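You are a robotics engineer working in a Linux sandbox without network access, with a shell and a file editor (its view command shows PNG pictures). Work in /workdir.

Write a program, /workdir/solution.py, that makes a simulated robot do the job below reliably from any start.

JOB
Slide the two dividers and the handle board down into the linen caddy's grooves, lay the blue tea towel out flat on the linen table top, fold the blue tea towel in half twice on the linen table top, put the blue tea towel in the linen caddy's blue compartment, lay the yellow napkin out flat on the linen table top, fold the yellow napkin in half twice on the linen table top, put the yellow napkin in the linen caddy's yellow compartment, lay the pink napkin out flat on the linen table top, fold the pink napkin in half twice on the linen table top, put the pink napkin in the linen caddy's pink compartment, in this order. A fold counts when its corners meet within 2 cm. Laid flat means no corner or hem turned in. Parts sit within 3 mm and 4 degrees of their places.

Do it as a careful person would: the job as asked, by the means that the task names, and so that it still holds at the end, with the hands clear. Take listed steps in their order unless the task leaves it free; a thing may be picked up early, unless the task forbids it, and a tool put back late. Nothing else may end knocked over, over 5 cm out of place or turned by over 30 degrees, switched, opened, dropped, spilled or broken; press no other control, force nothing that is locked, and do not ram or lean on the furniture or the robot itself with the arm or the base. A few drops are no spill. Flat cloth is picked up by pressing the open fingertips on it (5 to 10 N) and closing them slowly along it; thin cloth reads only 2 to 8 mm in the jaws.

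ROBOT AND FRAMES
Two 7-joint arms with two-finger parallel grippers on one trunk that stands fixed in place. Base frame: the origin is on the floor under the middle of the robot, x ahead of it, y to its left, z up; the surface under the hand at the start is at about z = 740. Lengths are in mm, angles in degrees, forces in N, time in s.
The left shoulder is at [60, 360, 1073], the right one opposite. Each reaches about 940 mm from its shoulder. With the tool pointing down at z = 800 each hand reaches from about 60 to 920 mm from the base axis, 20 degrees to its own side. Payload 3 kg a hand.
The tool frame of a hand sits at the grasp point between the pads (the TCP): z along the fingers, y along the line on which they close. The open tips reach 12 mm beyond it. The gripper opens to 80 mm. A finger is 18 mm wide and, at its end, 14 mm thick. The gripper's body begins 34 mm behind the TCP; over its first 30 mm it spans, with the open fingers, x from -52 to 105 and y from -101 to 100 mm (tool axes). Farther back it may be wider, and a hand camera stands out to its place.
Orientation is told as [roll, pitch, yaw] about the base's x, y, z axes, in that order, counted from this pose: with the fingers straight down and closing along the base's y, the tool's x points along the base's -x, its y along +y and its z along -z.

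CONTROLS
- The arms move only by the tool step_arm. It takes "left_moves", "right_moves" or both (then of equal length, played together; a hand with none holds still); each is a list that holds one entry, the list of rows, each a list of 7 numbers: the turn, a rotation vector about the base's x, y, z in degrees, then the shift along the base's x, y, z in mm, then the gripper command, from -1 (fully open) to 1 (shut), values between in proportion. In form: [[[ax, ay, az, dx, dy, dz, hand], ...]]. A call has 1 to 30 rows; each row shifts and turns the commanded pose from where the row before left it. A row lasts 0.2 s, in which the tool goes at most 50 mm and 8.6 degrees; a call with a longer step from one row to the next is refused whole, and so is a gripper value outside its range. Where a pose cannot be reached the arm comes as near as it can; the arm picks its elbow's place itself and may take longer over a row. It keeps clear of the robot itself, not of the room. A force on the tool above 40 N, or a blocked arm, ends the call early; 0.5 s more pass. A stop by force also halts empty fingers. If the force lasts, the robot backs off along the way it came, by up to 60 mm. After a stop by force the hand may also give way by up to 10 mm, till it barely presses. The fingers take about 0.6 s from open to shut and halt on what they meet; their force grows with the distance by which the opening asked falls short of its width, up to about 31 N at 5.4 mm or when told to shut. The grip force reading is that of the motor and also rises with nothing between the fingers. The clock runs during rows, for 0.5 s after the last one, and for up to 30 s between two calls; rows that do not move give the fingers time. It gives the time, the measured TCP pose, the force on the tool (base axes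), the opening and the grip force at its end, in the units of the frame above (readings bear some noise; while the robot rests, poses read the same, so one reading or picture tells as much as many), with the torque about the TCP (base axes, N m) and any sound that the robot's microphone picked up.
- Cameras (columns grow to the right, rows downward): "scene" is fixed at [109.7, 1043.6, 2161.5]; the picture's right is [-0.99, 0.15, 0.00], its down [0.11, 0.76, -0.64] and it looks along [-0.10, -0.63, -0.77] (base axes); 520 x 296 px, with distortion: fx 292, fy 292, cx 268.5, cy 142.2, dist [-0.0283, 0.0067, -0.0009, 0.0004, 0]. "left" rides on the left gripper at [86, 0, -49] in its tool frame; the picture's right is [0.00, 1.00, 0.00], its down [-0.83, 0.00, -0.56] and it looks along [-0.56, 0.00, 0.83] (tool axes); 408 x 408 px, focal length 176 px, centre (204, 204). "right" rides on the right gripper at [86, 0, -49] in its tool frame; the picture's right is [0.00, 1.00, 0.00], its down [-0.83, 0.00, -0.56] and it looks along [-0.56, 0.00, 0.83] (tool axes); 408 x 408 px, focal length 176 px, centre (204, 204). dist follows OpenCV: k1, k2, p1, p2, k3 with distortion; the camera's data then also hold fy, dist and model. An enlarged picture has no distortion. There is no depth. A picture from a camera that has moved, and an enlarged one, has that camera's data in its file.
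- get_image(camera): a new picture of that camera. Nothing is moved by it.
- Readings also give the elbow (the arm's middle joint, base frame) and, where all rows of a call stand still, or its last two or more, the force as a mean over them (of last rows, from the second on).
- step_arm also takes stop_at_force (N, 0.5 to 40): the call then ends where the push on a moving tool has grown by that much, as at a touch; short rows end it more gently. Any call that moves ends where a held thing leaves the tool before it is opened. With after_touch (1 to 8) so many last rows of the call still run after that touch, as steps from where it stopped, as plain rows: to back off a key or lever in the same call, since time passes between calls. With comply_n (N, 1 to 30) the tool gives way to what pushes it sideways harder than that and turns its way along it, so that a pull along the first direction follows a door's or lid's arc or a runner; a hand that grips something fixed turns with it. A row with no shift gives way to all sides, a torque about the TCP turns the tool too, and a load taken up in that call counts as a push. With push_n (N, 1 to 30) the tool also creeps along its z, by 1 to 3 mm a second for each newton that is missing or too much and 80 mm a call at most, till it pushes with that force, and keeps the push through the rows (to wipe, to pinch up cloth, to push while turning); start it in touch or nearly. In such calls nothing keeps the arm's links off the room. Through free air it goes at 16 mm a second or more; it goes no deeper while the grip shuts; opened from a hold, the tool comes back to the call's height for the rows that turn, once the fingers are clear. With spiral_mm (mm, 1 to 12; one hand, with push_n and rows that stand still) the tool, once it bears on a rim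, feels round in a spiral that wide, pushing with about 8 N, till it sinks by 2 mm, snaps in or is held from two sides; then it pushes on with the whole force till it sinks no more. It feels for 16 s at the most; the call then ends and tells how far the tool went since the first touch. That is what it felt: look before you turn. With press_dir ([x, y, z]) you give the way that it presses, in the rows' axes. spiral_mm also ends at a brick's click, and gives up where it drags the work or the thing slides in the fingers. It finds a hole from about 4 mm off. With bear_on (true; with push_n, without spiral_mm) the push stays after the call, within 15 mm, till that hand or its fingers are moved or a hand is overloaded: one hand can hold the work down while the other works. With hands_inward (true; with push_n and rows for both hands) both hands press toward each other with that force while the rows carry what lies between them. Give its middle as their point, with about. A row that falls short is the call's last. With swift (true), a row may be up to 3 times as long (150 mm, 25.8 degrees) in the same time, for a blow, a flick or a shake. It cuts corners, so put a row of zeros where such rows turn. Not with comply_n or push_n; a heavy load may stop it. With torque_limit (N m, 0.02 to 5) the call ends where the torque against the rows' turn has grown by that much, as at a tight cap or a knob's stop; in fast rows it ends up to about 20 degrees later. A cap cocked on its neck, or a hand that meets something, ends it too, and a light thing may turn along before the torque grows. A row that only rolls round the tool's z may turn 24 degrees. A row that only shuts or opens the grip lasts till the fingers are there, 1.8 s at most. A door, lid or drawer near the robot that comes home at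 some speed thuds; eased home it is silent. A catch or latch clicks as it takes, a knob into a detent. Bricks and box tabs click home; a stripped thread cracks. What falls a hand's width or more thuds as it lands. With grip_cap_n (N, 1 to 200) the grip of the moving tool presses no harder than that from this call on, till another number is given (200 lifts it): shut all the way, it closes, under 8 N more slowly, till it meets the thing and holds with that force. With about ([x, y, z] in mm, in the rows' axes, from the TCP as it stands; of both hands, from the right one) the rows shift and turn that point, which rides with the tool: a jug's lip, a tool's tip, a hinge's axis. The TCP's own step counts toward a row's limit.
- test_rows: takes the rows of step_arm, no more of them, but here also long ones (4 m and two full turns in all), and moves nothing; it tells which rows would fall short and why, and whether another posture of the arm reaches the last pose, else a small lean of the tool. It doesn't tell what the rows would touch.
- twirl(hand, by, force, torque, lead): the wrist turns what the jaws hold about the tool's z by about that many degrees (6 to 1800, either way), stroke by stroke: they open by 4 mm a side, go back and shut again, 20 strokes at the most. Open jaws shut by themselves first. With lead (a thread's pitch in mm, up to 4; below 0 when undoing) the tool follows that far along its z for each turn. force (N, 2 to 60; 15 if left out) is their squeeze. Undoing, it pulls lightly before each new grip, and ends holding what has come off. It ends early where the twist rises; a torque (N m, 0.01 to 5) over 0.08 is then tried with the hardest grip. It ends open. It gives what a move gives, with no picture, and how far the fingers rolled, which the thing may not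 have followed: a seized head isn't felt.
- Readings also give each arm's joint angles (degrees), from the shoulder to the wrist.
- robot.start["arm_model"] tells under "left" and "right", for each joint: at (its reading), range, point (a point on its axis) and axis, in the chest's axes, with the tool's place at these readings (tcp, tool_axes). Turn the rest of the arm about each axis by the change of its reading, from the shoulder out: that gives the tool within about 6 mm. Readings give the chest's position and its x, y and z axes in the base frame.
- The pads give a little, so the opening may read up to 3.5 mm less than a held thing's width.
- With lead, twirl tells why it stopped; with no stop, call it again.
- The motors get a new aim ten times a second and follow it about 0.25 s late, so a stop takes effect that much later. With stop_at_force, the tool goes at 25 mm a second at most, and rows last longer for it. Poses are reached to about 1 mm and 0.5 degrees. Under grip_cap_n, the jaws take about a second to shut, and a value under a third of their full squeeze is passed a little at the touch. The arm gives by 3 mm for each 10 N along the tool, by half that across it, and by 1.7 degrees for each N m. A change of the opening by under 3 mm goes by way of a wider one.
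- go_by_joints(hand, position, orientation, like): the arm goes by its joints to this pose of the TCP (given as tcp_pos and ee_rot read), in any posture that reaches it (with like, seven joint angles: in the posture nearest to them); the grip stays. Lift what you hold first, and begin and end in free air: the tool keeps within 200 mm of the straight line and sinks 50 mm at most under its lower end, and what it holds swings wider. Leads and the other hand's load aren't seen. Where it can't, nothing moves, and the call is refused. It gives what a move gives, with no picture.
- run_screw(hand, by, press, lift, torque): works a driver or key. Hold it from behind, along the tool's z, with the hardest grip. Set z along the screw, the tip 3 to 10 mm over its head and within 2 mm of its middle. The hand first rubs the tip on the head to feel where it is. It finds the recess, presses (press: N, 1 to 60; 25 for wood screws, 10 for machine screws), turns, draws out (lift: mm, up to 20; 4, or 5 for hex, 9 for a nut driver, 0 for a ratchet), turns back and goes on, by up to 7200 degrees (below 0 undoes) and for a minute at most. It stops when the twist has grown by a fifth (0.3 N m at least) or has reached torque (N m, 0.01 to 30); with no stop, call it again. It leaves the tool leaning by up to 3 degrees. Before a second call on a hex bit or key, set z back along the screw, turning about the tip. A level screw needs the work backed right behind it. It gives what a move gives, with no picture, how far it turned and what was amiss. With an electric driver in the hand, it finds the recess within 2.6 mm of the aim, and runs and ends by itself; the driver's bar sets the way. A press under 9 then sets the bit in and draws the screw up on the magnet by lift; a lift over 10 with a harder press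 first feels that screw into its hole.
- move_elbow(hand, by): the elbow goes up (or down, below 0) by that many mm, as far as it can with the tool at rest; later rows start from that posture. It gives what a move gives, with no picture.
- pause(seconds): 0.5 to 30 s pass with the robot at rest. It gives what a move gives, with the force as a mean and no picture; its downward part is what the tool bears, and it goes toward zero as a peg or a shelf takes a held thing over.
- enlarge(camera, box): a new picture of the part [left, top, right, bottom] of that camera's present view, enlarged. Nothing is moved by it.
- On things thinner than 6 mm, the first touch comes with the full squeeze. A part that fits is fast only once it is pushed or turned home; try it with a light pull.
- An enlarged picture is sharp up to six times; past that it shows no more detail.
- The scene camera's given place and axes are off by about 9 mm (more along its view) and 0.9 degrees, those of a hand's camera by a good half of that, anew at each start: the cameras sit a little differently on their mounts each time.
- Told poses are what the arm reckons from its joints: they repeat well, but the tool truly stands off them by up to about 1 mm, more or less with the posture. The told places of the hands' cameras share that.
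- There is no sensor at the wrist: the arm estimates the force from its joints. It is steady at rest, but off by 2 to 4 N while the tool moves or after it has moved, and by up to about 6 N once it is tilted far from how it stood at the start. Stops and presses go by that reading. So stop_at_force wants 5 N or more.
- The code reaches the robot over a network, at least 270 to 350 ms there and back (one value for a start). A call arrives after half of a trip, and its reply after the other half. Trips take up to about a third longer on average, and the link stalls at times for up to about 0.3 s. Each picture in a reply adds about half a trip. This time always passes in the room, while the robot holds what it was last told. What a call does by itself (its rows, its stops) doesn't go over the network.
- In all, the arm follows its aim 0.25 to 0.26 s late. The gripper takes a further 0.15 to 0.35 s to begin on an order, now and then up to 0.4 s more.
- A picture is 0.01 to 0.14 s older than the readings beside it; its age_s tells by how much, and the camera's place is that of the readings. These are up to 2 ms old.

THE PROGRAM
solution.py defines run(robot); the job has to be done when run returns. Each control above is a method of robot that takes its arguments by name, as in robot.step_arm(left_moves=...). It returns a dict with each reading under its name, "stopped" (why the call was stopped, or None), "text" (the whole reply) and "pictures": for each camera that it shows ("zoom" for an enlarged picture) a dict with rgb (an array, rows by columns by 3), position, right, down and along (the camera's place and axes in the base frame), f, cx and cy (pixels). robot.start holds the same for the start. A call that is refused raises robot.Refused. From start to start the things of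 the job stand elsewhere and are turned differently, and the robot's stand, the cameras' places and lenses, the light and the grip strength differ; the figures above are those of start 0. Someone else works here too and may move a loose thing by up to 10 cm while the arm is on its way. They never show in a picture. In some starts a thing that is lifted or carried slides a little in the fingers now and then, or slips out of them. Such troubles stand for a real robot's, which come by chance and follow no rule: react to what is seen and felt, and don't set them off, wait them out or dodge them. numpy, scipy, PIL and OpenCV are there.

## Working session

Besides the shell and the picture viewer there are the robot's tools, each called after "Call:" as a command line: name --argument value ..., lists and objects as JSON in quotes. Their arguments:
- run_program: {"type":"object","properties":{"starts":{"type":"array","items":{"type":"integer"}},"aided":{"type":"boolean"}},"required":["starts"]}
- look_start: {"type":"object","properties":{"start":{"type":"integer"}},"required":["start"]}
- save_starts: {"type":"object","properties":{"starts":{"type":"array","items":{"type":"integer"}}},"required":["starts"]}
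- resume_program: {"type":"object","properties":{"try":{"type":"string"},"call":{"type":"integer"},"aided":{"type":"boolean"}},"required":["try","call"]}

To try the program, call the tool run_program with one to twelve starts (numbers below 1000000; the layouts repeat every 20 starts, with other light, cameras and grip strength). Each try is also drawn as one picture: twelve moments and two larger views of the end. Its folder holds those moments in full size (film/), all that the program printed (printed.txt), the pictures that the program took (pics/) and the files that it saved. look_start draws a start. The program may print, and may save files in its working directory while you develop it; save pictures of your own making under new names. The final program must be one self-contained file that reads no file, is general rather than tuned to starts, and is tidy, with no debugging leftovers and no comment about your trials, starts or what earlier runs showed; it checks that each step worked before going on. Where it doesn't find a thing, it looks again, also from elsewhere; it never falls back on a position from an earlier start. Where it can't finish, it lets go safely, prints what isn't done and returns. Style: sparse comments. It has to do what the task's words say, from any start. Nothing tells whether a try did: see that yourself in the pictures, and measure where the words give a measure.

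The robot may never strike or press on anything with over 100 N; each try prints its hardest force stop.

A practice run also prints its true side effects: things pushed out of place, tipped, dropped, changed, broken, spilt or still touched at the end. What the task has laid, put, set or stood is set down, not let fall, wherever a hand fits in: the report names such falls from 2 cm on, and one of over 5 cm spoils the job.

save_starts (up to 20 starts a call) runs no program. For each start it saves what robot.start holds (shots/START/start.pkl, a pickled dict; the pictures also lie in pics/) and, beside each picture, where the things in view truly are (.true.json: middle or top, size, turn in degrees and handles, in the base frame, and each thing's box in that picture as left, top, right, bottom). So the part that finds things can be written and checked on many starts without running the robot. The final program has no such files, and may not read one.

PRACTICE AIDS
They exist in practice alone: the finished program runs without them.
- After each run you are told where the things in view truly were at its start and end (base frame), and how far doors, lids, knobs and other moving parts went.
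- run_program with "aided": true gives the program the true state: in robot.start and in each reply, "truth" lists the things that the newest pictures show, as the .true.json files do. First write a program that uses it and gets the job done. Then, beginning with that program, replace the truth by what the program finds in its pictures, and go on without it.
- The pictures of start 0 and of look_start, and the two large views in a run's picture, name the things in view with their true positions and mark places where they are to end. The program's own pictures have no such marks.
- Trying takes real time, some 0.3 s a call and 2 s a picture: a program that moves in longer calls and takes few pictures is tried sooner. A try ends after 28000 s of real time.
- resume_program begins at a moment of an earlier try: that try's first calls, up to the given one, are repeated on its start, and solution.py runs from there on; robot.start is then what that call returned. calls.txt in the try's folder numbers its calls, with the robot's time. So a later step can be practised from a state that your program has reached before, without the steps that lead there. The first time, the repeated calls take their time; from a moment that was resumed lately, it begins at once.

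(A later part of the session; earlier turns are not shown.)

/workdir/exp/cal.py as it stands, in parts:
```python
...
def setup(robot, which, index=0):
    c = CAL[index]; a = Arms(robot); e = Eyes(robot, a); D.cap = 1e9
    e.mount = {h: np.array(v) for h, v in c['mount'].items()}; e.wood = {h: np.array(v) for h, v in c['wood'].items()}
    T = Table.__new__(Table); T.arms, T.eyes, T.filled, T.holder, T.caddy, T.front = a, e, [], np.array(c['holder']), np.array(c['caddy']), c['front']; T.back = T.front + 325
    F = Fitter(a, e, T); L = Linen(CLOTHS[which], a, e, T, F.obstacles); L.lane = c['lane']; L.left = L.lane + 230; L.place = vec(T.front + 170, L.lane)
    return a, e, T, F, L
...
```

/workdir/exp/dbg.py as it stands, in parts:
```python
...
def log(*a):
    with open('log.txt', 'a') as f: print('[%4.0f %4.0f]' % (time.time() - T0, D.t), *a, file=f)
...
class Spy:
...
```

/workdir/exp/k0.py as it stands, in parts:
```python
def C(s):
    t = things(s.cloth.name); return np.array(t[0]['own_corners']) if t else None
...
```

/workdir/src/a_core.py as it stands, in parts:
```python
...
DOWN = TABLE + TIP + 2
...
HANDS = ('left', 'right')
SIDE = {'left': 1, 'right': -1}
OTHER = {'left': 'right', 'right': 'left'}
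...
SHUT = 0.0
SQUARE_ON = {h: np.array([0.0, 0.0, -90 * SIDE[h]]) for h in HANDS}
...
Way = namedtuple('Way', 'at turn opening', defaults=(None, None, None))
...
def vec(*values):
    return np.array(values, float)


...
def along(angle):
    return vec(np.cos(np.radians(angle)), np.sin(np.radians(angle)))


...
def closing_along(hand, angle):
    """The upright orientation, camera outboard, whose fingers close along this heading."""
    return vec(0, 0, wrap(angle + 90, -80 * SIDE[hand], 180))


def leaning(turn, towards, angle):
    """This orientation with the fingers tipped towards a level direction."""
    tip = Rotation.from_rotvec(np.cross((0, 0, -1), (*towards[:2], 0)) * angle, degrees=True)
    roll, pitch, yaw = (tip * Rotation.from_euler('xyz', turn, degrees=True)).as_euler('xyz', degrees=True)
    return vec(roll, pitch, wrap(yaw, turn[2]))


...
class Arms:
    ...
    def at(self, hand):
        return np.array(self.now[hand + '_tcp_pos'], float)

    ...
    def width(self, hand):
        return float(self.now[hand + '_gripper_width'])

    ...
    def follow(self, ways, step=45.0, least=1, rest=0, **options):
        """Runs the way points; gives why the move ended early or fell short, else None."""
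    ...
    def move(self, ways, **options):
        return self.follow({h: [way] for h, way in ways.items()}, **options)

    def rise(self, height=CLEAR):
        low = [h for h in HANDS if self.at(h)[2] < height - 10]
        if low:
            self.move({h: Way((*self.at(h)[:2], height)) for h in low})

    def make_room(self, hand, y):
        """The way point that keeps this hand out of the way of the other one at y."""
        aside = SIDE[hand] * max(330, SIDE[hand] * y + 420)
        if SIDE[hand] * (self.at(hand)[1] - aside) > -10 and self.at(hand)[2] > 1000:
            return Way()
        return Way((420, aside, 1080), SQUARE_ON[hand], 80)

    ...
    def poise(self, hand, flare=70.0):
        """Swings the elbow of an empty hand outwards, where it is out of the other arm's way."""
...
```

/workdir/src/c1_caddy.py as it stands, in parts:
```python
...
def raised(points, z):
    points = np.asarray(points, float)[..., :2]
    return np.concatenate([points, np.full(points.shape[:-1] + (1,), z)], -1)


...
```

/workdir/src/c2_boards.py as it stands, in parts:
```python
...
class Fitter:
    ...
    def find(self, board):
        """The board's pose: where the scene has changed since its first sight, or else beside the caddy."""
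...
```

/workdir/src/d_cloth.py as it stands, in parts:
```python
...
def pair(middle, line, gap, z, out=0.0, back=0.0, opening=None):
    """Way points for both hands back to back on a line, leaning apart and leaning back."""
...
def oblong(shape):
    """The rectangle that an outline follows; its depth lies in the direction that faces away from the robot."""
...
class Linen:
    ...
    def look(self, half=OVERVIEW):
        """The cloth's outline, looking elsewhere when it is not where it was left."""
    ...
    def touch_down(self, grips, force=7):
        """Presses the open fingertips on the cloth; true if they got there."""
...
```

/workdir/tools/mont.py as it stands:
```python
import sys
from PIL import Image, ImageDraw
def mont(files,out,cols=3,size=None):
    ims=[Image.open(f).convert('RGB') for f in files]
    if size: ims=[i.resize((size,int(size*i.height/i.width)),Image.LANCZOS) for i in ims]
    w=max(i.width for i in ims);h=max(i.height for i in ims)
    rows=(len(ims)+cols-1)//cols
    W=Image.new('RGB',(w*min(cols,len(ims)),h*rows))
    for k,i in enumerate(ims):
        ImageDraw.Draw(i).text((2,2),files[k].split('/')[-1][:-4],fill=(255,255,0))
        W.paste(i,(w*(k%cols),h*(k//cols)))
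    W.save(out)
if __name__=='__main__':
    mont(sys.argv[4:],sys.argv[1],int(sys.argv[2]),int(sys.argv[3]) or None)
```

```bash
cd /workdir; cat src/e_run.py exp/k0.py exp/k2.py exp/k3.py exp/k4.py exp/m0.py exp/m9.py tools/b.sh tools/r.sh; cat exp/cal.py | cut -c1-300; diff src/d_cloth.py exp/old_d_cloth_ctx7.py | grep '^<' | head -220
```

```text
def run(robot):
    arms = Arms(robot)
    eyes = Eyes(robot, arms)
    to_do = [f'fit the {board.name}' for board in BOARDS] + [f'lay out, fold and stow the {cloth.name}' for cloth in CLOTHS]
    try:
        table = Table(arms, eyes)
        fitter = Fitter(arms, eyes, table)
        for board in BOARDS:
            fitter.fit(board)
            del to_do[0]
        for cloth in CLOTHS:
            Linen(cloth, arms, eyes, table, fitter.obstacles).put_away()
            del to_do[0]
    except (Failed, robot.Refused) as reason:
        print(f'Stopped: {reason}. Not done: {"; ".join(to_do)}.')
    arms.grip(HANDS, 50)
    arms.rise(TABLE + 250)
def C(s):
    t = things(s.cloth.name); return np.array(t[0]['own_corners']) if t else None
def op(s):
    t = things(s.cloth.name); return t[0]['lies_open'] if t else -1
def gaps(s):
    c = C(s); return c is not None and np.round([norm(c[i] - c[j]) for i, j in ((0, 1), (1, 2), (2, 3), (3, 0), (0, 2), (1, 3))]).astype(int).tolist()
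def ob(o): return o and f'mid {o.middle.round()} f {o.facing:.0f} d {o.depth:.0f} w {o.width:.0f}'
def on_look(s, sh, *a):
    if D.t > D.cap: raise Failed('too long')
    D.last = (s.plan, sh, f'{s.cloth.colour[0]} {op(s)}', D.n); draw(s.plan, sh, s.cloth.name, [], D.last[2])
    pickle.dump(dict(mount=s.eyes.mount, wood=s.eyes.wood, caddy=s.table.caddy, front=s.table.front, holder=s.table.holder), open('cal.pkl', 'wb'))
    log('look', D.n, s.cloth.colour, f'area {sh.area / s.cloth.long / s.cloth.short:.2f} open {op(s)}')
def pre_pinch(s, grips):
    draw(D.last[0], D.last[1], s.cloth.name, [g.at for g in grips.values()], D.last[2])
def rel(s, facing, origin):
    c = C(s)
    return c is not None and np.round(np.c_[(c[:, :2] - origin) @ along(facing), (c[:, :2] - origin) @ along(facing + 90), c[:, 2] - 740]).astype(int).tolist()
hook(Linen, 'look', on_look, tag('look'))
hook(Linen, 'pinch', None, pre_pinch)
hook(Linen, 'gather', lambda s, r, g: log(' pinch', s.holds(g), [(h[0], s.arms.width(h), int(w.turn[2]), round(float(s.arms.at(h)[2]))) for h, w in g.items()], D.pressed), lambda s, g: setattr(D, 'pressed', [(round(float(s.arms.force(h)[2])), round(float(s.arms.at(h)[2]), 1)) for h in g]))
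hook(Linen, 'stance', lambda s, r, g: log(' grasp', round(float(g.score), 2), int(norm(np.subtract(*g.ends))), 'whole' * g.whole, 'edge' * g.side, 'OK' if r else 'no'))
hook(Linen, 'touch_down', lambda s, r, g, *a: None if r else log(' NO TOUCH', [(s.arms.at(h), w.at, s.arms.force(h)[2]) for h, w in g.items()]))
hook(Linen, 'tighten', lambda s, r, *a: log(' taut', round(r), [s.arms.width(h) for h in HANDS]))
for n in ('spread', 'smooth', 'trail', 'put_down'): hook(Linen, n, None, lambda s, *a, n=n: log(' ' + n))
hook(Linen, 'choose_lane', lambda s, r: log('LANE', s.cloth.colour, round(s.lane), 'right', round(s.table.right), 'front', round(s.table.front)), tag('lane'))
def on_flat(s, r, sh):
    o = oblong(sh); log('FLAT' if r else 'not flat', ob(o), np.linalg.norm(o.corners - np.roll(o.corners, -1, 0), axis=1).round(), np.round([sh.depth(c) for c in o.corners]), 'true', gaps(s), rel(s, o.facing, o.middle))
hook(Linen, 'is_flat', on_flat)
def on_measure(s, r, *a):
    o = oblong(D.last[1]); log('FOLD', bool(r), ob(o), np.round([D.last[1].depth(c) for c in o.corners]), 'true', gaps(s), rel(s, o.facing, o.middle))
hook(Linen, 'measure', on_measure); hook(Linen, 'shove', None, lambda s, p, by: log('shove', p.round(), round(by)))
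def shot(s, h, name):
    p = s.arms.at(h); D.tag = name; v = s.eyes.close_up(h, [p + (x, y, z) for x in (-75, 60) for y in (-70, 70) for z in (20, -25)])
    cv2.imwrite('s%03d_%s.png' % (D.n, name), np.ascontiguousarray(v.rgb[..., ::-1])); log(' ', name, s.arms.width(h), gaps(s), rel(s, 0, p[:2]))
def on_scoop(s, r, h, b): log('scoop', h, b.depth, b.lean, r); shot(s, h, 'scooped')
hook(Linen, 'scoop', on_scoop)
hook(Arms, 'follow', None, lambda a, ways, *r: shot(D.linen, next(iter(ways)), 'down') if len(ways) == 1 and next(iter(ways.values()))[0].opening == 22 else None)
hook(Linen, '__init__', lambda s, *a: setattr(D, 'linen', s))
hook(Arms, 'poise', None, lambda s, h, f=0: log(' poise', f) if h == 'left' and f != 30 else None)
def on_stow(s, r, *a):
    c = placed(s.table.caddy, (COMPARTMENTS[s.cloth.colour][0], 0)); D.tag = 'stowed'
    s.eyes.go('right', (min(c[0], 720), c[1] - 20, 1060), SQUARE_ON['right'] + (0, 12, 0)); plan = s.eyes.plan('right', c - 150, c + 150, FLOOR + 4)
    draw(plan, None, s.cloth.name, [], 'stowed'); log('STOW', r, gaps(s), rel(s, 0, c), 'caddy', s.table.caddy)
hook(Linen, 'stow', on_stow)
def tb(board): return things('white divider' if board.height == 40 else 'caddy handle board')
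hook(Fitter, 'find', None, tag('find')); hook(Fitter, 'rescue', None, lambda s, b, p, k: log('rescue', b.name, p.round()))
hook(Fitter, 'slide_in', lambda s, r, *a: None if r else log('NOT IN', [s.arms.width(h) for h in HANDS]))
hook(Fitter, 'fit', lambda s, r, b: log('seated', b.name, 'holder', s.table.holder.round(), [t['centre'] for t in things('slotted holder')]))
_run = run
def run(robot):
    robot = Spy(robot); D.cap = 1700; log('layout', layout(robot) if D.truth else '?')
    try: _run(robot)
    except Exception:
        import traceback; log(traceback.format_exc()[-700:]); raise
    log('END')
def dump_boards(a, e, T, F, truth):
    ts = sorted([t for t in truth if 'board' in t['name'] or 'div' in t['name']], key=lambda t: t['centre'][0])
    T.holder = vec(*ts[1]['centre'][:2], wrap(ts[1]['yaw'] + 90, 0, 180))
    a.move({'left': a.make_room('left', 150)})
    for t, b in zip(ts, BOARDS):
        place = vec(*t['centre'][:2], t['yaw']); h = 'right'
        for lean in (0, 6, 12, 18):
            hold = F.hold_at(h, place, IN_HOLDER, b.height - 7, lean, 20); up = Way(hold.at - tool_axes(hold.turn)[:, 2] * 30 + (0, 0, 70), hold.turn, 28)
            if a.can({h: [up, hold]}): break
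        a.follow({h: [up, Way(hold.at - tool_axes(hold.turn)[:, 2] * 30), hold, Way(), Way(opening=SHUT)]}, step=30)
        a.follow({h: [Way(hold.at + (0, 0, 40)), Way(hold.at + (-40, 0, 140)), Way((400, T.right - 450, 900), SQUARE_ON[h]), Way(opening=40)]})
def dump_cloth(a, T, truth, cloth):
    c = vec(*things(cloth.name, truth)[0]['centre']); h = 'left' if cloth is CLOTHS[1] else 'right'
    a.travel({h: Way((*c[:2], 860), vec(0, 0, 0), 80)}); a.move({h: Way((*c[:2], 758))}); a.grip([h], SHUT); a.shift([h], (0, 0, 300))
    a.move({h: Way((max(300, T.front - 200), -SIDE[h] * -700 if h == 'left' else T.right - 480, 1050), SQUARE_ON[h])}); a.grip([h], 80)
def run(robot):
    robot = Spy(robot); D.cap = CAP; k = layout(robot); which = WHICH(k); log('layout', k); truth = robot.start['truth']
    a = Arms(robot); e = Eyes(robot, a)
    try:
        T = Table(a, e); F = Fitter(a, e, T); dump_boards(a, e, T, F, truth)
        for c in CLOTHS[:which]: dump_cloth(a, T, truth, c)
        Linen(CLOTHS[which], a, e, T, F.obstacles).put_away()
    except Failed as f: log('FAILED', f)
    except Exception:
        import traceback; log(traceback.format_exc()[-700:])
    log('END')
CAP = 480; WHICH = lambda k: 0
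WHICH, IDX = 0, 0; TESTS = [(-1, 25, 3, 7, 0), (1, 28, 3, 7, 0), (-1, 28, 2, 12, 0), (1, 25, 2, 12, 0), (-1, 31, 3, 7, 0), (1, 22, 3, 7, 0), (-1, 28, 5, 12, 0), (1, 31, 2, 12, 0)]
TESTS = [(76, 7, 'air', 0, 0), (76, 13, 'std', 0, 62), (54, 7, 'std', 0, -62), (76, 7, 'std', -40, 120), (76, 7, 'slow', 0, -120), (64, 7, 'air', -40, 30)]
def run(robot):
    robot = Spy(robot); a, e, T, F, L = setup(robot, 0, 0); h = 'right'
    strip = oblong(L.look(vec(150, 240))); u = along(strip.facing + 90); v = along(strip.facing)
    for W, f, mode, off, shift in TESTS:
        a.move({'left': a.make_room('left', 200)})
        def state():
            robot.get_image(camera=h); c = C(L); p = (c[:, :2] - strip.middle) @ u * (-1, 1, 1, -1)
            return p[[0, 1, 3, 2]]
        grip = Way(raised(strip.middle + v * off + u * shift, DOWN), closing_along(h, strip.facing + 90), W)
        if not L.touch_down({h: grip}, 7): log('no touch'); continue
        s0 = state(); out = []; w = W
        def note(n): out.append((n, a.width(h), np.round(s0 - state()).astype(int).tolist()))
        for to in (24, 15, 9):
            if mode == 'air' and to < 20: break
            n = max(1, int((w - to) / (4 if mode == 'slow' else 10)))
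            a.follow({h: [Way(opening=x) for x in np.linspace(w, to, n + 1)[1:]]}, push_n=f, rest=2); w = to; note(to)
        p = a.at(h); snap(e, h, [p + (x, y, z) for x in (-60, 5) for y in (-42, 42) for z in (15, -14)], f'{W}_{mode}')
        if mode == 'air': a.shift([h], (0, 0, 7)); a.grip([h], SHUT)
        else: a.follow({h: [Way(a.at(h) + (0, 0, 3 + (f - 7) * .3)), Way(opening=SHUT)]})
        note('shut')
        a.shift([h], (0, 0, 12), step=6); note('up')
        p = a.at(h); snap(e, h, [p + (x, y, z) for x in (-60, 5) for y in (-42, 42) for z in (15, -14)], f'{W}_{mode}')
        log('V', W, f, mode, off, shift, s0.round(), str(out).replace(', ', ',').replace("'", ''))
        a.grip([h], 60); a.rise()
        g = pair(strip.middle, strip.facing + 90, 290, DOWN, -3, 0, 70)
        L.touch_down(g, 6); a.move({k: Way(a.at(k) + raised(u * SIDE[k] * (W / 2 + 2), 0)) for k in HANDS}, step=12, push_n=6); a.rise()
#!/bin/sh
cd /workdir; cat src/*.py exp/dbg.py "$@" > solution.py; python3 -m py_compile solution.py
#!/bin/sh
# shows the newest run's log and snapshots
cd /workdir; d=$(ls -d runs/* | tail -1); date +%T; echo $d; cut -c7- $d/log.txt | cut -c1-230; python3 tools/mont.py view/a.png ${1:-5} ${2:-300} $(ls $d/s*_*.png 2>/dev/null) $(ls $d/v*.png | tail -${3:-1})
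CAL = [{'mount': {'left': [-0.692, 1.847, 8.114, -0.488, -0.011, -0.486], 'right': [-3.477, 4.802, 6.544, 0.113, 0.013, -0.296]}, 'wood': {'left': [0.27, -0.27], 'right': [0.23, -0.23]}, 'caddy': [625.68, -493.0, 0.42], 'front': 322.7638385376595, 'holder': [733.0, -186.0, 4.0], 'lane': -83}, {'moun

def setup(robot, which, index=0):
    c = CAL[index]; a = Arms(robot); e = Eyes(robot, a); D.cap = 1e9
    e.mount = {h: np.array(v) for h, v in c['mount'].items()}; e.wood = {h: np.array(v) for h, v in c['wood'].items()}
    T = Table.__new__(Table); T.arms, T.eyes, T.filled, T.holder, T.caddy, T.front = a, e, [], np.array(c['holder']), np.array(c['caddy']), c['front']; T.back = T.front + 325
    F = Fitter(a, e, T); L = Linen(CLOTHS[which], a, e, T, F.obstacles); L.lane = c['lane']; L.left = L.lane + 230; L.place = vec(T.front + 170, L.lane)
    return a, e, T, F, L
def snap(e, hand, points, name):
    v = e.close_up(hand, points); cv2.imwrite('s%03d_%s.png' % (D.n, name), np.ascontiguousarray(v.rgb[..., ::-1])); return v
< Bite = namedtuple('Bite', 'grip inward depth lean')
< ELBOW_ROOM = 120.0
< def hem_bite(hem, inward, depth, lean):
<     """The grip astride a hem that leans just enough for its outer fingertip to reach the table."""
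<     opening = depth + 14
<     turn = leaning(vec(0, 0, wrap(heading(inward) + 90, 0, 180)), inward, lean)
<     height = DOWN + (opening / 2 + 14) * np.sin(np.radians(lean))
<     return Bite(Way(raised(hem + inward * (depth - opening / 2), height), turn, opening), inward, depth, lean)
< 
< 
<         """Clears a lane between the caddy and the other cloths, as near the robot's middle as it can be."""
<         needed = table.right + ELBOW_ROOM + self.cloth.long + 20
<         for attempt in range(4):
<             self.glance((table.front + 260, table.right + 560), vec(280, 255))
<             others = [shape for shape in map(self.outline, CLOTHS[CLOTHS.index(self.cloth) + 1:]) if shape]
<             near = [(point, shape) for shape in others for point in shape.points if point[0] < table.back - 20]
<             point, shape = min(near, key=lambda item: item[0][1], default=((0, table.right + 780), None))
<             if point[1] > needed or attempt == 3:
<                 break
<             self.shove(point + unit(shape.middle - point) * 40, needed - point[1] + 30)
<         self.left, own = point[1], self.outline(self.cloth)
<         self.lane = max(table.right + half + 25, min(self.left - half - 20, max(0, table.right + half + 70)))
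<     def shove(self, spot, by):
<         """Presses on a cloth that lies in the way and slides it to the left."""
<         grip = {'left': Way(raised(spot, DOWN + 3), SQUARE_ON['left'], 30)}
<         self.arms.travel(backed(grip, 110))
<         if self.reachable(grip):
<             self.touch_down(grip, 6)
<             self.arms.shift(grip, (0, by, 0), step=15, push_n=6)
<         self.arms.rise()
< 
<                 and min(shape.depth(corner) for corner in frame.corners) > -7)
<     def doubling(self, flat, end, out):
<         """Grips on the cloth's middle line, way points that lift it by them, and those that lay it down doubled."""
<         hang, gap, line = (self.cloth.short - PINCH) / 2 + 12, flat.width - 60, flat.facing + 90
< 
<             return pair(end + (run, 0), 90, gap, TABLE + height, out, back)
<         start = -skim_length(hang)
<         lift = [pair(flat.middle, line, gap, TABLE + hang + 35, out), stop(start, hang + 25, 20)]
<         lay = [stop(start + 25, hang + 4, 20), stop(start + 130, hang - 20, 20), stop(0, 29, 17)]
<         return pair(flat.middle, line, gap, DOWN, out, 0, PINCH), lift, lay
< 
<     def line_up(self, flat, end):
<         """Brings the arms into postures in which they can make the first fold; gives its way points, or None."""
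<             self.arms.follow(chain(pair(flat.middle, 90, 400, TABLE + 280, 5, 0, PINCH),
<                                    pair(flat.middle, 90, max(flat.width - 60, 280), TABLE + 240, 5)))
<             for out in (-3, 4, 10):
<                 grips, lift, lay = self.doubling(flat, end, out)
<     def measure(self, middle, depth, width):
<         """The rectangle that the folded cloth covers, or None if it is not of this size."""
<         self.place = middle
<         found = oblong(self.look(vec(depth / 2 + 70, width / 2 + 45)))
<         return found if abs(found.depth - depth) < 16 and abs(found.width - width) < 16 else None
< 
<     def fold_once(self, flat):
<         """Lifts the flat cloth by its middle line and lays it down as a strip; gives the strip, or None."""
<         arms, cloth, table = self.arms, self.cloth, self.table
<         end = vec(np.clip(470, table.front + 150, table.front + 185) + cloth.short / 4 - 5,
<                   max(self.lane, table.right + ELBOW_ROOM + cloth.long / 2))
<         ways = self.line_up(flat, end)
<         self.let_go(HANDS, (25, 0))
<         self.tail = vec(-1, 0)
<         return self.measure(end + (15 - cloth.short / 4, 0), cloth.short / 2, cloth.long)
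<     def scoop(self, hand, bite):
<         """Takes all the layers at a hem: one fingertip rests on them while the other pushes them into the jaws."""
<         arms, grip = self.arms, bite.grip
<         arms.travel(backed({hand: grip}, 110))
<         if not self.touch_down({hand: grip}):
<             return False
<         start, inward = arms.at(hand), raised(bite.inward, -np.sin(np.radians(bite.lean)))
<         for _ in range(4):
<             ladder = np.arange(9, arms.width(hand) - 3, 4.5)[::-1]
<             ways = [Way(start + inward * (grip.opening - w) / 2, None, w) for w in ladder]
<             if not ways or not arms.follow({hand: ways}, least=2, rest=1):
<                 break
<         arms.follow({hand: [Way(arms.at(hand) + (0, 0, 4)), Way(opening=SHUT)]})
<         if arms.width(hand) > 8:
<             arms.grip([hand], SHUT, rest=2)
<         return self.holds([hand])
< 
<     def turning_over(self, hem, goal, bite):
<         """Way points that take a strip's end over to its other end, and those that leave it there."""
<         length, upright = norm(goal - hem), vec(0, 0, bite.grip.turn[2])
< 
<         def stop(run, height, lean, opening=None):
<             return Way(raised(hem + bite.inward * run, TABLE + height), leaning(upright, -bite.inward, lean), opening)
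< 
<         top, last = length / 2 - bite.depth - 5, length - TUNE['short']
<         carry = [stop(bite.depth + 10, 35, 0), stop(length / 2 - 15, top, 0), stop(length / 2 + 15, top, 8),
<                  stop(last - 55, 48, 15), stop(last, 26, 15)]
<         return carry, [stop(last, 26, 15, 22), stop(last + 2, 27, 15), stop(last + 14, 40, 10), stop(last + 20, 70, 0)]
<         """Turns the strip's left end over onto its right end; gives the packet, or None."""
<         arms, goal, hem = self.arms, strip.corners[:2].mean(0), strip.corners[2:].mean(0)
<         bite = hem_bite(hem, unit(goal - hem), *TUNE['fold'])
<         carry, leave = self.turning_over(hem, goal, bite)
<         for hand in sorted(HANDS, key=lambda h: -SIDE[h] * strip.middle[1]):
<             arms.rise()
<             arms.move({OTHER[hand]: arms.make_room(OTHER[hand], goal[1] if hand == 'left' else hem[1])})
<             if self.reachable({hand: bite.grip}, *({hand: way} for way in carry)):
<                 break
<         else:
<             return None
<         if not self.scoop(hand, bite):
<             self.let_go([hand])
<             return None
<         arms.follow({hand: carry}, step=15)
<         arms.follow({hand: leave}, step=8, least=2)
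<         return self.measure(goal + (hem - goal) / 4, strip.depth, strip.width / 2)
<         caddy, hang = self.table.caddy, length - 24
<         """Carries the packet into its compartment by the end where its corners meet; true if it was let go there."""
<         arms, table, hang = self.arms, self.table, packet.width - 24
<         routes = (self.stowing(packet.width, tilt) for tilt in (0, -8, 8, 14, -14, 20))
<         bite = hem_bite(packet.corners[:2].mean(0), along(packet.facing + 90), *TUNE['stow'])
<         if not self.scoop('right', bite):
<         at, upright = arms.at('right'), vec(0, 0, bite.grip.turn[2])
<         arms.follow({'right': [Way(raised(at[:2] + bite.inward * hang * part, DOWN + z), upright)
<                                for part, z in ((0.25, hang / 2), (0.7, hang), (0.7, hang + 60))]}, step=20)
< TUNE = dict(fold=(27, 5), stow=(45, 6.5), short=6)
```

```bash
cd /workdir; cp src/d_cloth.py exp/old_d_cloth_ctx8.py; cat exp/dbg.py | cut -c1-220; cat exp/m3.py exp/m4.py | cut -c1-260
cat > exp/n1.py <<'E'
TESTS = [(76, 7, 4, 1, 9, 0), (76, 7, 3.3, 2, 9, 62), (76, 10, 4, 1, 9, -62), (76, 7, 4, 1, 5, 120), (76, 7, 10, 1, 9, -120), (76, 4.5, 4, 1, 9, 30), (76, 7, 4, 1, 9, -30)]
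def run(robot):
    robot = Spy(robot); a, e, T, F, L = setup(robot, 0, 0); h = 'right'
    strip = oblong(L.look(vec(150, 240))); u = along(strip.facing + 90); v = along(strip.facing)
    for W, f, step, least, last, shift in TESTS:
        a.move({'left': a.make_room('left', 200)})
        def state():
            robot.get_image(camera=h); c = C(L); p = (c[:, :2] - strip.middle) @ u * (-1, 1, 1, -1)
            return p[[0, 1, 3, 2]]
        grip = Way(raised(strip.middle + u * shift, DOWN), closing_along(h, strip.facing + 90), W)
        if not L.touch_down({h: grip}, f): log('no touch'); continue
        s0 = state(); out = []; w = W
        def note(n): out.append((n, a.width(h), round(float(a.at(h)[2]) - 750, 1), np.round(s0 - state()).astype(int).tolist()))
        for to in (21, last):
            n = max(1, int((w - to) / step))
            a.follow({h: [Way(opening=x) for x in np.linspace(w, to, n + 1)[1:]]}, least=least, push_n=f, rest=2); w = to; note(to)
        a.follow({h: [Way(a.at(h) + (0, 0, 3 + (f - 7) * .3)), Way(opening=SHUT)]})
        a.shift([h], (0, 0, 12), step=6); note('up')
        log('V', f, step, least, shift, s0.round(), str(out).replace(', ', ',').replace("'", ''))
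        a.grip([h], 60); a.rise()
        g = pair(strip.middle, strip.facing + 90, 290, DOWN, -3, 0, 70)
        L.touch_down(g, 6); a.move({k: Way(a.at(k) + raised(u * SIDE[k] * (W / 2 + 2), 0)) for k in HANDS}, step=12, push_n=6); a.rise()
E
tools/b.sh exp/k0.py exp/cal.py exp/n1.py
```

```text
import time, pickle
np.set_printoptions(precision=1, suppress=True, linewidth=200)
T0 = time.time()
class D: n = 0; truth = None; t = 0; tag = 'pic'; now = {}
def log(*a):
    with open('log.txt', 'a') as f: print('[%4.0f %4.0f]' % (time.time() - T0, D.t), *a, file=f)
def things(name, truth=None): return [t for t in (truth or D.truth or []) if t['name'] == name]
def cs(name):
    t = things(name)
    if not t: return None
    C = np.array(t[0]['own_corners'])
    return f"{C.astype(int).tolist()} o={t[0]['lies_open']} top={t[0]['top_z']:.0f}".replace(', ', ',')
def sides(name):
    t = things(name)
    if not t: return None
    C = np.array(t[0]['own_corners']); return np.linalg.norm(C - np.roll(C, -1, 0), axis=1).astype(int).tolist()
class Spy:
    def __init__(s, robot):
        s.robot = robot; s.start = robot.start; s.Refused = robot.Refused; D.truth = robot.start.get('truth'); D.now = dict(robot.start)
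    def __getattr__(s, name):
        def call(**k):
            r = getattr(s.robot, name)(**k)
            if r.get('truth'): D.truth = r['truth']
            if 'time_s' in r and 'left_tcp_pos' in r: D.t = r['time_s']; D.now.update(r)
            if name != 'test_rows':
                if r.get('stopped') and 'stop_at_force' not in k: log('STOP', r['stopped'][:90], list(k), [(D.now[h + '_tcp_pos'], D.now[h + '_force']) for h in HANDS] if 'limit' in r['stopped'] else '')
                for l in r['text'].split('\n'):
                    if 'out of reach' in l: log('REACH', l[:5], l[l.find('('):][:130], D.now[l.split()[0] + '_tcp_pos'])
            for cam, p in (r.get('pictures') or {}).items():
                D.n += 1; n = 'p%03d_%s' % (D.n, D.tag)
                pickle.dump({**p, 'truth': r.get('truth'), 'hand': k.get('camera'), 'state': {a: v for a, v in D.now.items() if a not in ('pictures', 'text', 'truth', 'arm_model')}}, open(n + '.pkl', 'wb'))
            return r
        return call
def draw(plan, sh, name=None, marks=(), text=''):
    im = np.clip(plan.rgb * 1.2, 0, 255).astype(np.uint8)[..., ::-1].copy()
    P = lambda p: tuple(int(round(v)) for v in (np.array(p[:2]) - plan.low)[::-1])
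    if sh is not None:
        for c in sh.corners:
            if c.quality > .15:
                cv2.circle(im, P(c.at), 3, (0, 0, 255), -1); cv2.putText(im, '%d' % min(9, c.quality * 10), P(c.at - c.inward * 16), 0, .6, (255, 255, 255), 2)
    for t in things(name):
        for c in t['own_corners']: cv2.drawMarker(im, P(c), (255, 255, 0), cv2.MARKER_TILTED_CROSS, 12, 2)
    for m in marks: cv2.circle(im, P(m), 11, (0, 255, 0), 2)
    cv2.putText(im, text, (4, 22), 0, .7, (255, 255, 255), 2)
    cv2.imwrite('v%03d.png' % D.n, im)
LAY = [[809.0, -18.0], [721.0, -40.0], [761.0, -163.0], [770.0, -61.0], [771.0, -183.0], [824.0, -4.0], [770.0, -195.0], [811.0, -50.0], [787.0, -100.0], [671.0, 31.0], [865.0, -122.0], [824.0, -167.0], [809.0, -129.0], 
def layout(robot):
    c = things('caddy handle board', robot.start['truth'])[0]['centre'][:2]
    return int(np.argmin(np.linalg.norm(np.array(LAY) - c, axis=1)))
NAMES = ['blue tea towel', 'yellow napkin', 'pink napkin']
def hook(cls, name, after=None, before=None):
    f = getattr(cls, name)
    def g(self, *a, **k):
        if before: before(self, *a)
        r = f(self, *a, **k)
        if after:
            o = after(self, r, *a)
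            if o is not None: return o
        return r
    setattr(cls, name, g)
def tag(t):
    def f(*a): D.tag = t
    return f
def boards(): return [(t['centre'], t['yaw'], t['tilt']) for t in D.truth or [] if 'board' in t['name'] or 'div' in t['name']]
def run(robot):
    robot = Spy(robot); a, e, T, F, L = setup(robot, 0, 0)
    strip = oblong(L.look(vec(150, 240))); log('strip', ob(strip), gaps(L)); h = 'right'
    a.move({'left': a.make_room('left', 100)})
    def state():
        robot.get_image(camera=h); c = C(L); u = along(strip.facing + 90); v = along(strip.facing)
        return np.array([(c[1] - c[0])[:2] @ u, (c[2] - c[3])[:2] @ u]), (c[:, :2] - strip.middle) @ v
    for force, stepw, off in TESTS:
        grip = Way(raised(strip.middle + along(strip.facing) * off, DOWN), closing_along(h, strip.facing + 90), 76)
        if not L.touch_down({h: grip}, force): log('no touch'); continue
        s0, l0 = state(); z = a.at(h)[2]
        a.follow({h: [Way(opening=w) for w in np.arange(76 - stepw, 13, -stepw).tolist() + [14]]}, push_n=force, rest=3)
        s1, l1 = state(); w = a.width(h)
        a.follow({h: [Way(opening=w) for w in np.arange(14 + stepw, 76, stepw).tolist() + [76]]}, push_n=force, rest=3)
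        s2, l2 = state()
        log('F', force, 'step', stepw, 'off', off, 'z', z, 'w', w, 'gather', s0 - s1, 'lateral', l1 - l0, 'length', s2)
        a.shift([h], (0, 0, 40))
def run(robot):
    robot = Spy(robot); a, e, T, F, L = setup(robot, WHICH, IDX)
    strip = oblong(L.look(vec(150, 240))); log('strip', ob(strip), gaps(L)); h = 'right'
    a.move({'left': a.make_room('left', strip.middle[1] + 150)})
    def see(name, pic=False):
        p = a.at(h); snap(e, h, [p + (x, y, z) for x in (-70, 60) for y in (-90, 90) for z in (20, -170)], name) if pic else robot.get_image(camera=h)
        c = C(L); log(name, a.width(h), gaps(L), c is not None and (c - a.at(h)).round().astype(int).tolist())
    grip = Way(raised(strip.middle + along(strip.facing) * OFF, DOWN), closing_along(h, strip.facing + 90), 76)
    L.touch_down({h: grip}); see('down'); L.gather({h: grip}); see('shut', True)
    hang = (L.cloth.long - 76) / 2 + 12; x = strip.middle[0]; end = T.right + 140
    def stop(run, z, lean): return Way((x, end + run, TABLE + z), leaning(vec(0, 0, 0), vec(0, 1), lean))
    start = skim_length(hang)
    a.follow({h: [Way(raised(grip.at, TABLE + hang + 35))]}, step=25, rest=2); see('lifted', True)
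    for i in range(3):
        a.follow({h: [stop(start, hang + 35, 20)]}, step=25, rest=2)
        a.follow({h: [stop(start - 25, hang + 4, 20), stop(start - 130, hang - 20, 20), stop(0, 29, 17)]}, step=15); see('laid', True)
        if i < 2: a.follow({h: [stop(hang * 0.8, hang + 35, 0)]}, step=25, rest=2); see('lifted')
    L.let_go([h], (0, -25))
    L.place = vec(x, end + 80); o = oblong(L.look(vec(120, 150))); log('FOLD2', ob(o), gaps(L), rel(L, 0, o.middle))
```

Call:
resume_program --try "040_start164" --call 161 --aided true

```text
start 164: the program ran to its end; ended at 695 s after 151 calls; force stops 2, the hardest at 40 N; side effects: ln end on the floor; ln divider0 on the floor; ln divider1 on the floor; picture: runs/055_start164/film.png
truly, at the start (base frame, mm): caddy handle board middle [771.0, -183.0, 780.0], turned -86.0 degrees; white divider middle [695.0, -188.0, 765.0], turned -86.0 degrees; white divider middle [733.0, -186.0, 765.0], turned -86.0 degrees; blue tea towel middle [550.0, -93.0, 756.0], its own corners [[515.0, -39.0, 741.0], [432.0, -131.0, 741.0], [628.0, -135.0, 741.0], [572.0, 33.0, 741.0]], 41% lying open; linen table top top [674.0, -111.0, 740.0], turned -90.0 degrees; linen caddy's blue compartment top [626.0, -495.0, 748.0], turned -90.0 degrees; yellow napkin middle [477.0, 221.0, 757.0], its own corners [[418.0, 308.0, 741.0], [379.0, 180.0, 741.0], [504.0, 148.0, 741.0], [598.0, 246.0, 741.0]], 31% lying open; linen caddy's yellow compartment top [460.0, -495.0, 748.0], turned -90.0 degrees; pink napkin middle [741.0, 259.0, 757.0], its own corners [[762.0, 385.0, 769.0], [744.0, 314.0, 741.0], [786.0, 149.0, 741.0], [654.0, 245.0, 741.0]], 32% lying open; linen caddy's pink compartment top [792.0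, -495.0, 748.0], turned -90.0 degrees; linen caddy middle [626.0, -495.0, 779.0], turned -90.0 degrees; slotted holder middle [733.0, -186.0, 748.0], turned -86.0 degrees
truly, at the end (base frame, mm): blue tea towel middle [488.0, -36.0, 747.0], its own corners [[442.0, -185.0, 741.0], [406.0, 114.0, 742.0], [409.0, 131.0, 741.0], [444.0, -187.0, 741.0]], 41% lying open; linen table top top [674.0, -111.0, 740.0], turned -90.0 degrees; linen caddy's blue compartment top [626.0, -495.0, 748.0], turned -90.0 degrees; yellow napkin middle [477.0, 222.0, 757.0], its own corners [[418.0, 308.0, 741.0], [379.0, 180.0, 741.0], [504.0, 150.0, 741.0], [598.0, 246.0, 741.0]], 31% lying open; linen caddy's yellow compartment top [460.0, -495.0, 748.0], turned -90.0 degrees; pink napkin middle [741.0, 259.0, 757.0], its own corners [[762.0, 385.0, 769.0], [744.0, 314.0, 741.0], [786.0, 149.0, 741.0], [654.0, 245.0, 741.0]], 32% lying open; linen caddy's pink compartment top [792.0, -495.0, 748.0], turned -90.0 degrees; slotted holder middle [733.0, -185.0, 748.0], turned -86.0 degrees; linen caddy middle [626.0, -495.0, 779.0], turned -90.0 degrees; caddy leaflet middle [919.0, -52.0, 873.0], turned -91.0 degrees
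```

```bash
cd /workdir; tools/r.sh
```

```text
06:47:18
runs/055_start164
 388] look 1 blue area 0.51 open 0.52
 413] V 7 4 1 0 [197. 194. 199. 198.] [(21,21.1,4.3,[27,26,27,23]),(9,9.0,4.4,[32,33,33,25]),(up,3.1,16.0,[34,30,35,20])]
 464] V 7 3.3 2 62 [193. 200. 188. 209.] [(21,20.7,4.5,[26,27,26,21]),(9,12.1,4.8,[27,26,27,20]),(up,7.8,17.4,[30,23,29,16])]
 503] STOP stopped in row 4 (right hand): the held thing left the tool; the commanded pose is now the ['right_moves', 'push_n'] 
 506] V 10 4 1 -62 [181. 210. 173. 217.] [(21,20.7,4.5,[27,26,23,25]),(9,7.8,5.0,[33,28,25,27]),(up,3.1,19.7,[41,28,31,27])]
 547] V 7 4 1 120 [179. 215. 176. 221.] [(21,20.7,4.5,[26,24,26,20]),(5,6.2,4.7,[35,18,34,14]),(up,3.1,16.1,[38,18,37,15])]
 599] V 7 10 1 -120 [172. 220. 166. 226.] [(21,20.7,4.7,[36,22,24,22]),(9,12.1,4.8,[41,22,26,22]),(up,3.5,16.8,[49,22,28,22])]
 638] V 4.5 4 1 30 [150. 236. 151. 240.] [(21,20.7,4.4,[23,26,23,23]),(9,9.4,4.3,[27,33,27,25]),(up,3.1,17.4,[27,37,27,25])]
 652] STOP stopped in row 3 (right hand): the force on the tool passed its limit at 40 N (the reading ['left_moves', 'right_moves', 'push_n'] [([473.7, 69.5, 755.2], [1.3, -0.6, -0.9]), ([516.1, -227.9, 753.0], [-1.4, 0.0, 1.0])]
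 676] STOP stopped in row 5 (right hand): the held thing left the tool; the commanded pose is now the ['right_moves', 'push_n'] 
 679] V 7 4 1 -30 [122. 204. 124. 221.] [(21,20.3,4.4,[24,0,23,0]),(9,9.8,5.0,[29,0,28,0]),(up,5.9,19.2,[32,2,31,1])]
 693] STOP stopped in row 2 (right hand): the force on the tool passed its limit at 40 N (the reading ['left_moves', 'right_moves', 'push_n'] [([472.6, 66.5, 755.3], [-1.0, -1.4, -1.0]), ([515.0, -225.2, 753.2], [-1.5, 0.6, 1.5])]
```

```bash
cd /workdir
cat > exp/n2.py <<'E'
def run(robot):
    robot = Spy(robot); a, e, T, F, L = setup(robot, 0, 0)
    for h in HANDS:
        s = SIDE[h]
        a.move({OTHER[h]: Way((420, -s * 480, 1080), SQUARE_ON[OTHER[h]], 80), h: Way((420, s * 100, 900), SQUARE_ON[h], 40)}); a.poise(h, 70)
        why = set()
        for lean in (15, 30) if h == 'right' else (20,):
            row = []
            for y in (-200, -120, -40, 40, 120, 200):
                turn = leaning(SQUARE_ON[h], vec(1, 0), lean); best = None
                for x in (330, 300, 275, 250, 225):
                    rows, _ = a.rows({h: [Way((400, y, 850), turn), Way((x, y, 830)), Way((x, y, 752))]}, 50, 1, 8.5)
                    t = robot.test_rows(**{h + '_moves': [rows[h][:30]]})['text']
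                    if 'fall short' in t:
                        why.add(t[t.find('fall short'):][:170]); break
                    best = x
                row.append((y, best))
            log(h, lean, row)
        for w in list(why)[:3]: log(w)
E
tools/b.sh exp/k0.py exp/cal.py exp/n2.py
```

```text
(no output)
```

Call:
resume_program --try "040_start164" --call 161 --aided true

```text
start 164: the program ran to its end; ended at 432 s after 86 calls; force stops 0; side effects: ln end on the floor; ln divider0 on the floor; ln divider1 on the floor; picture: runs/056_start164/film.png
truly, at the start (base frame, mm): caddy handle board middle [771.0, -183.0, 780.0], turned -86.0 degrees; white divider middle [695.0, -188.0, 765.0], turned -86.0 degrees; white divider middle [733.0, -186.0, 765.0], turned -86.0 degrees; blue tea towel middle [550.0, -93.0, 756.0], its own corners [[515.0, -39.0, 741.0], [432.0, -131.0, 741.0], [628.0, -135.0, 741.0], [572.0, 33.0, 741.0]], 41% lying open; linen table top top [674.0, -111.0, 740.0], turned -90.0 degrees; linen caddy's blue compartment top [626.0, -495.0, 748.0], turned -90.0 degrees; yellow napkin middle [477.0, 221.0, 757.0], its own corners [[418.0, 308.0, 741.0], [379.0, 180.0, 741.0], [504.0, 148.0, 741.0], [598.0, 246.0, 741.0]], 31% lying open; linen caddy's yellow compartment top [460.0, -495.0, 748.0], turned -90.0 degrees; pink napkin middle [741.0, 259.0, 757.0], its own corners [[762.0, 385.0, 769.0], [744.0, 314.0, 741.0], [786.0, 149.0, 741.0], [654.0, 245.0, 741.0]], 32% lying open; linen caddy's pink compartment top [792.0, -495.0, 748.0], turned -90.0 degrees; linen caddy middle [626.0, -495.0, 779.0], turned -90.0 degrees; slotted holder middle [733.0, -186.0, 748.0], turned -86.0 degrees
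truly, at the end (base frame, mm): blue tea towel middle [492.0, -82.0, 742.0], its own corners [[460.0, -284.0, 741.0], [406.0, 103.0, 741.0], [410.0, 108.0, 741.0], [465.0, -285.0, 741.0]], 52% lying open; linen table top top [674.0, -111.0, 740.0], turned -90.0 degrees; linen caddy's blue compartment top [626.0, -495.0, 748.0], turned -90.0 degrees; yellow napkin middle [477.0, 221.0, 757.0], its own corners [[418.0, 308.0, 741.0], [379.0, 180.0, 741.0], [504.0, 148.0, 741.0], [598.0, 246.0, 741.0]], 31% lying open; linen caddy's yellow compartment top [460.0, -495.0, 748.0], turned -90.0 degrees; pink napkin middle [741.0, 259.0, 757.0], its own corners [[762.0, 385.0, 769.0], [744.0, 314.0, 741.0], [786.0, 149.0, 741.0], [654.0, 245.0, 741.0]], 32% lying open; linen caddy's pink compartment top [792.0, -495.0, 748.0], turned -90.0 degrees; slotted holder middle [733.0, -185.0, 748.0], turned -86.0 degrees
```

```bash
cd /workdir; d=$(ls -d runs/* | tail -1); cut -c7- $d/log.txt | cut -c1-230
```

```text
 391]  poise 70
 394] left 20 [(-200, 225), (-120, 225), (-40, 225), (40, 225), (120, 225), (200, 275)]
 394] fall short: row 7 (row 7: the arm would meet the robot's body; short by 4.0 mm and 0.0 degrees; another posture of the arm reaches the last pose)
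 413] right 15 [(-200, 275), (-120, 225), (-40, 225), (40, 225), (120, 225), (200, 225)]
 413] right 30 [(-200, 275), (-120, 275), (-40, 275), (40, 275), (120, 275), (200, 275)]
 413] fall short: row 11 (row 11: the arm would meet the robot's body; short by 10.0 mm and 0.0 degrees; no clear posture reaches the last pose from here; it does with the tool
 413] fall short: row 10 (row 10: the arm would meet the robot's body; short by 10.0 mm and 0.0 degrees; no clear posture reaches the last pose from here; it does with the tool
 413] fall short: row 13 (row 13: the arm would meet the robot's body; short by 10.0 mm and 0.0 degrees; no clear posture reaches the last pose from here; it does with the tool
```

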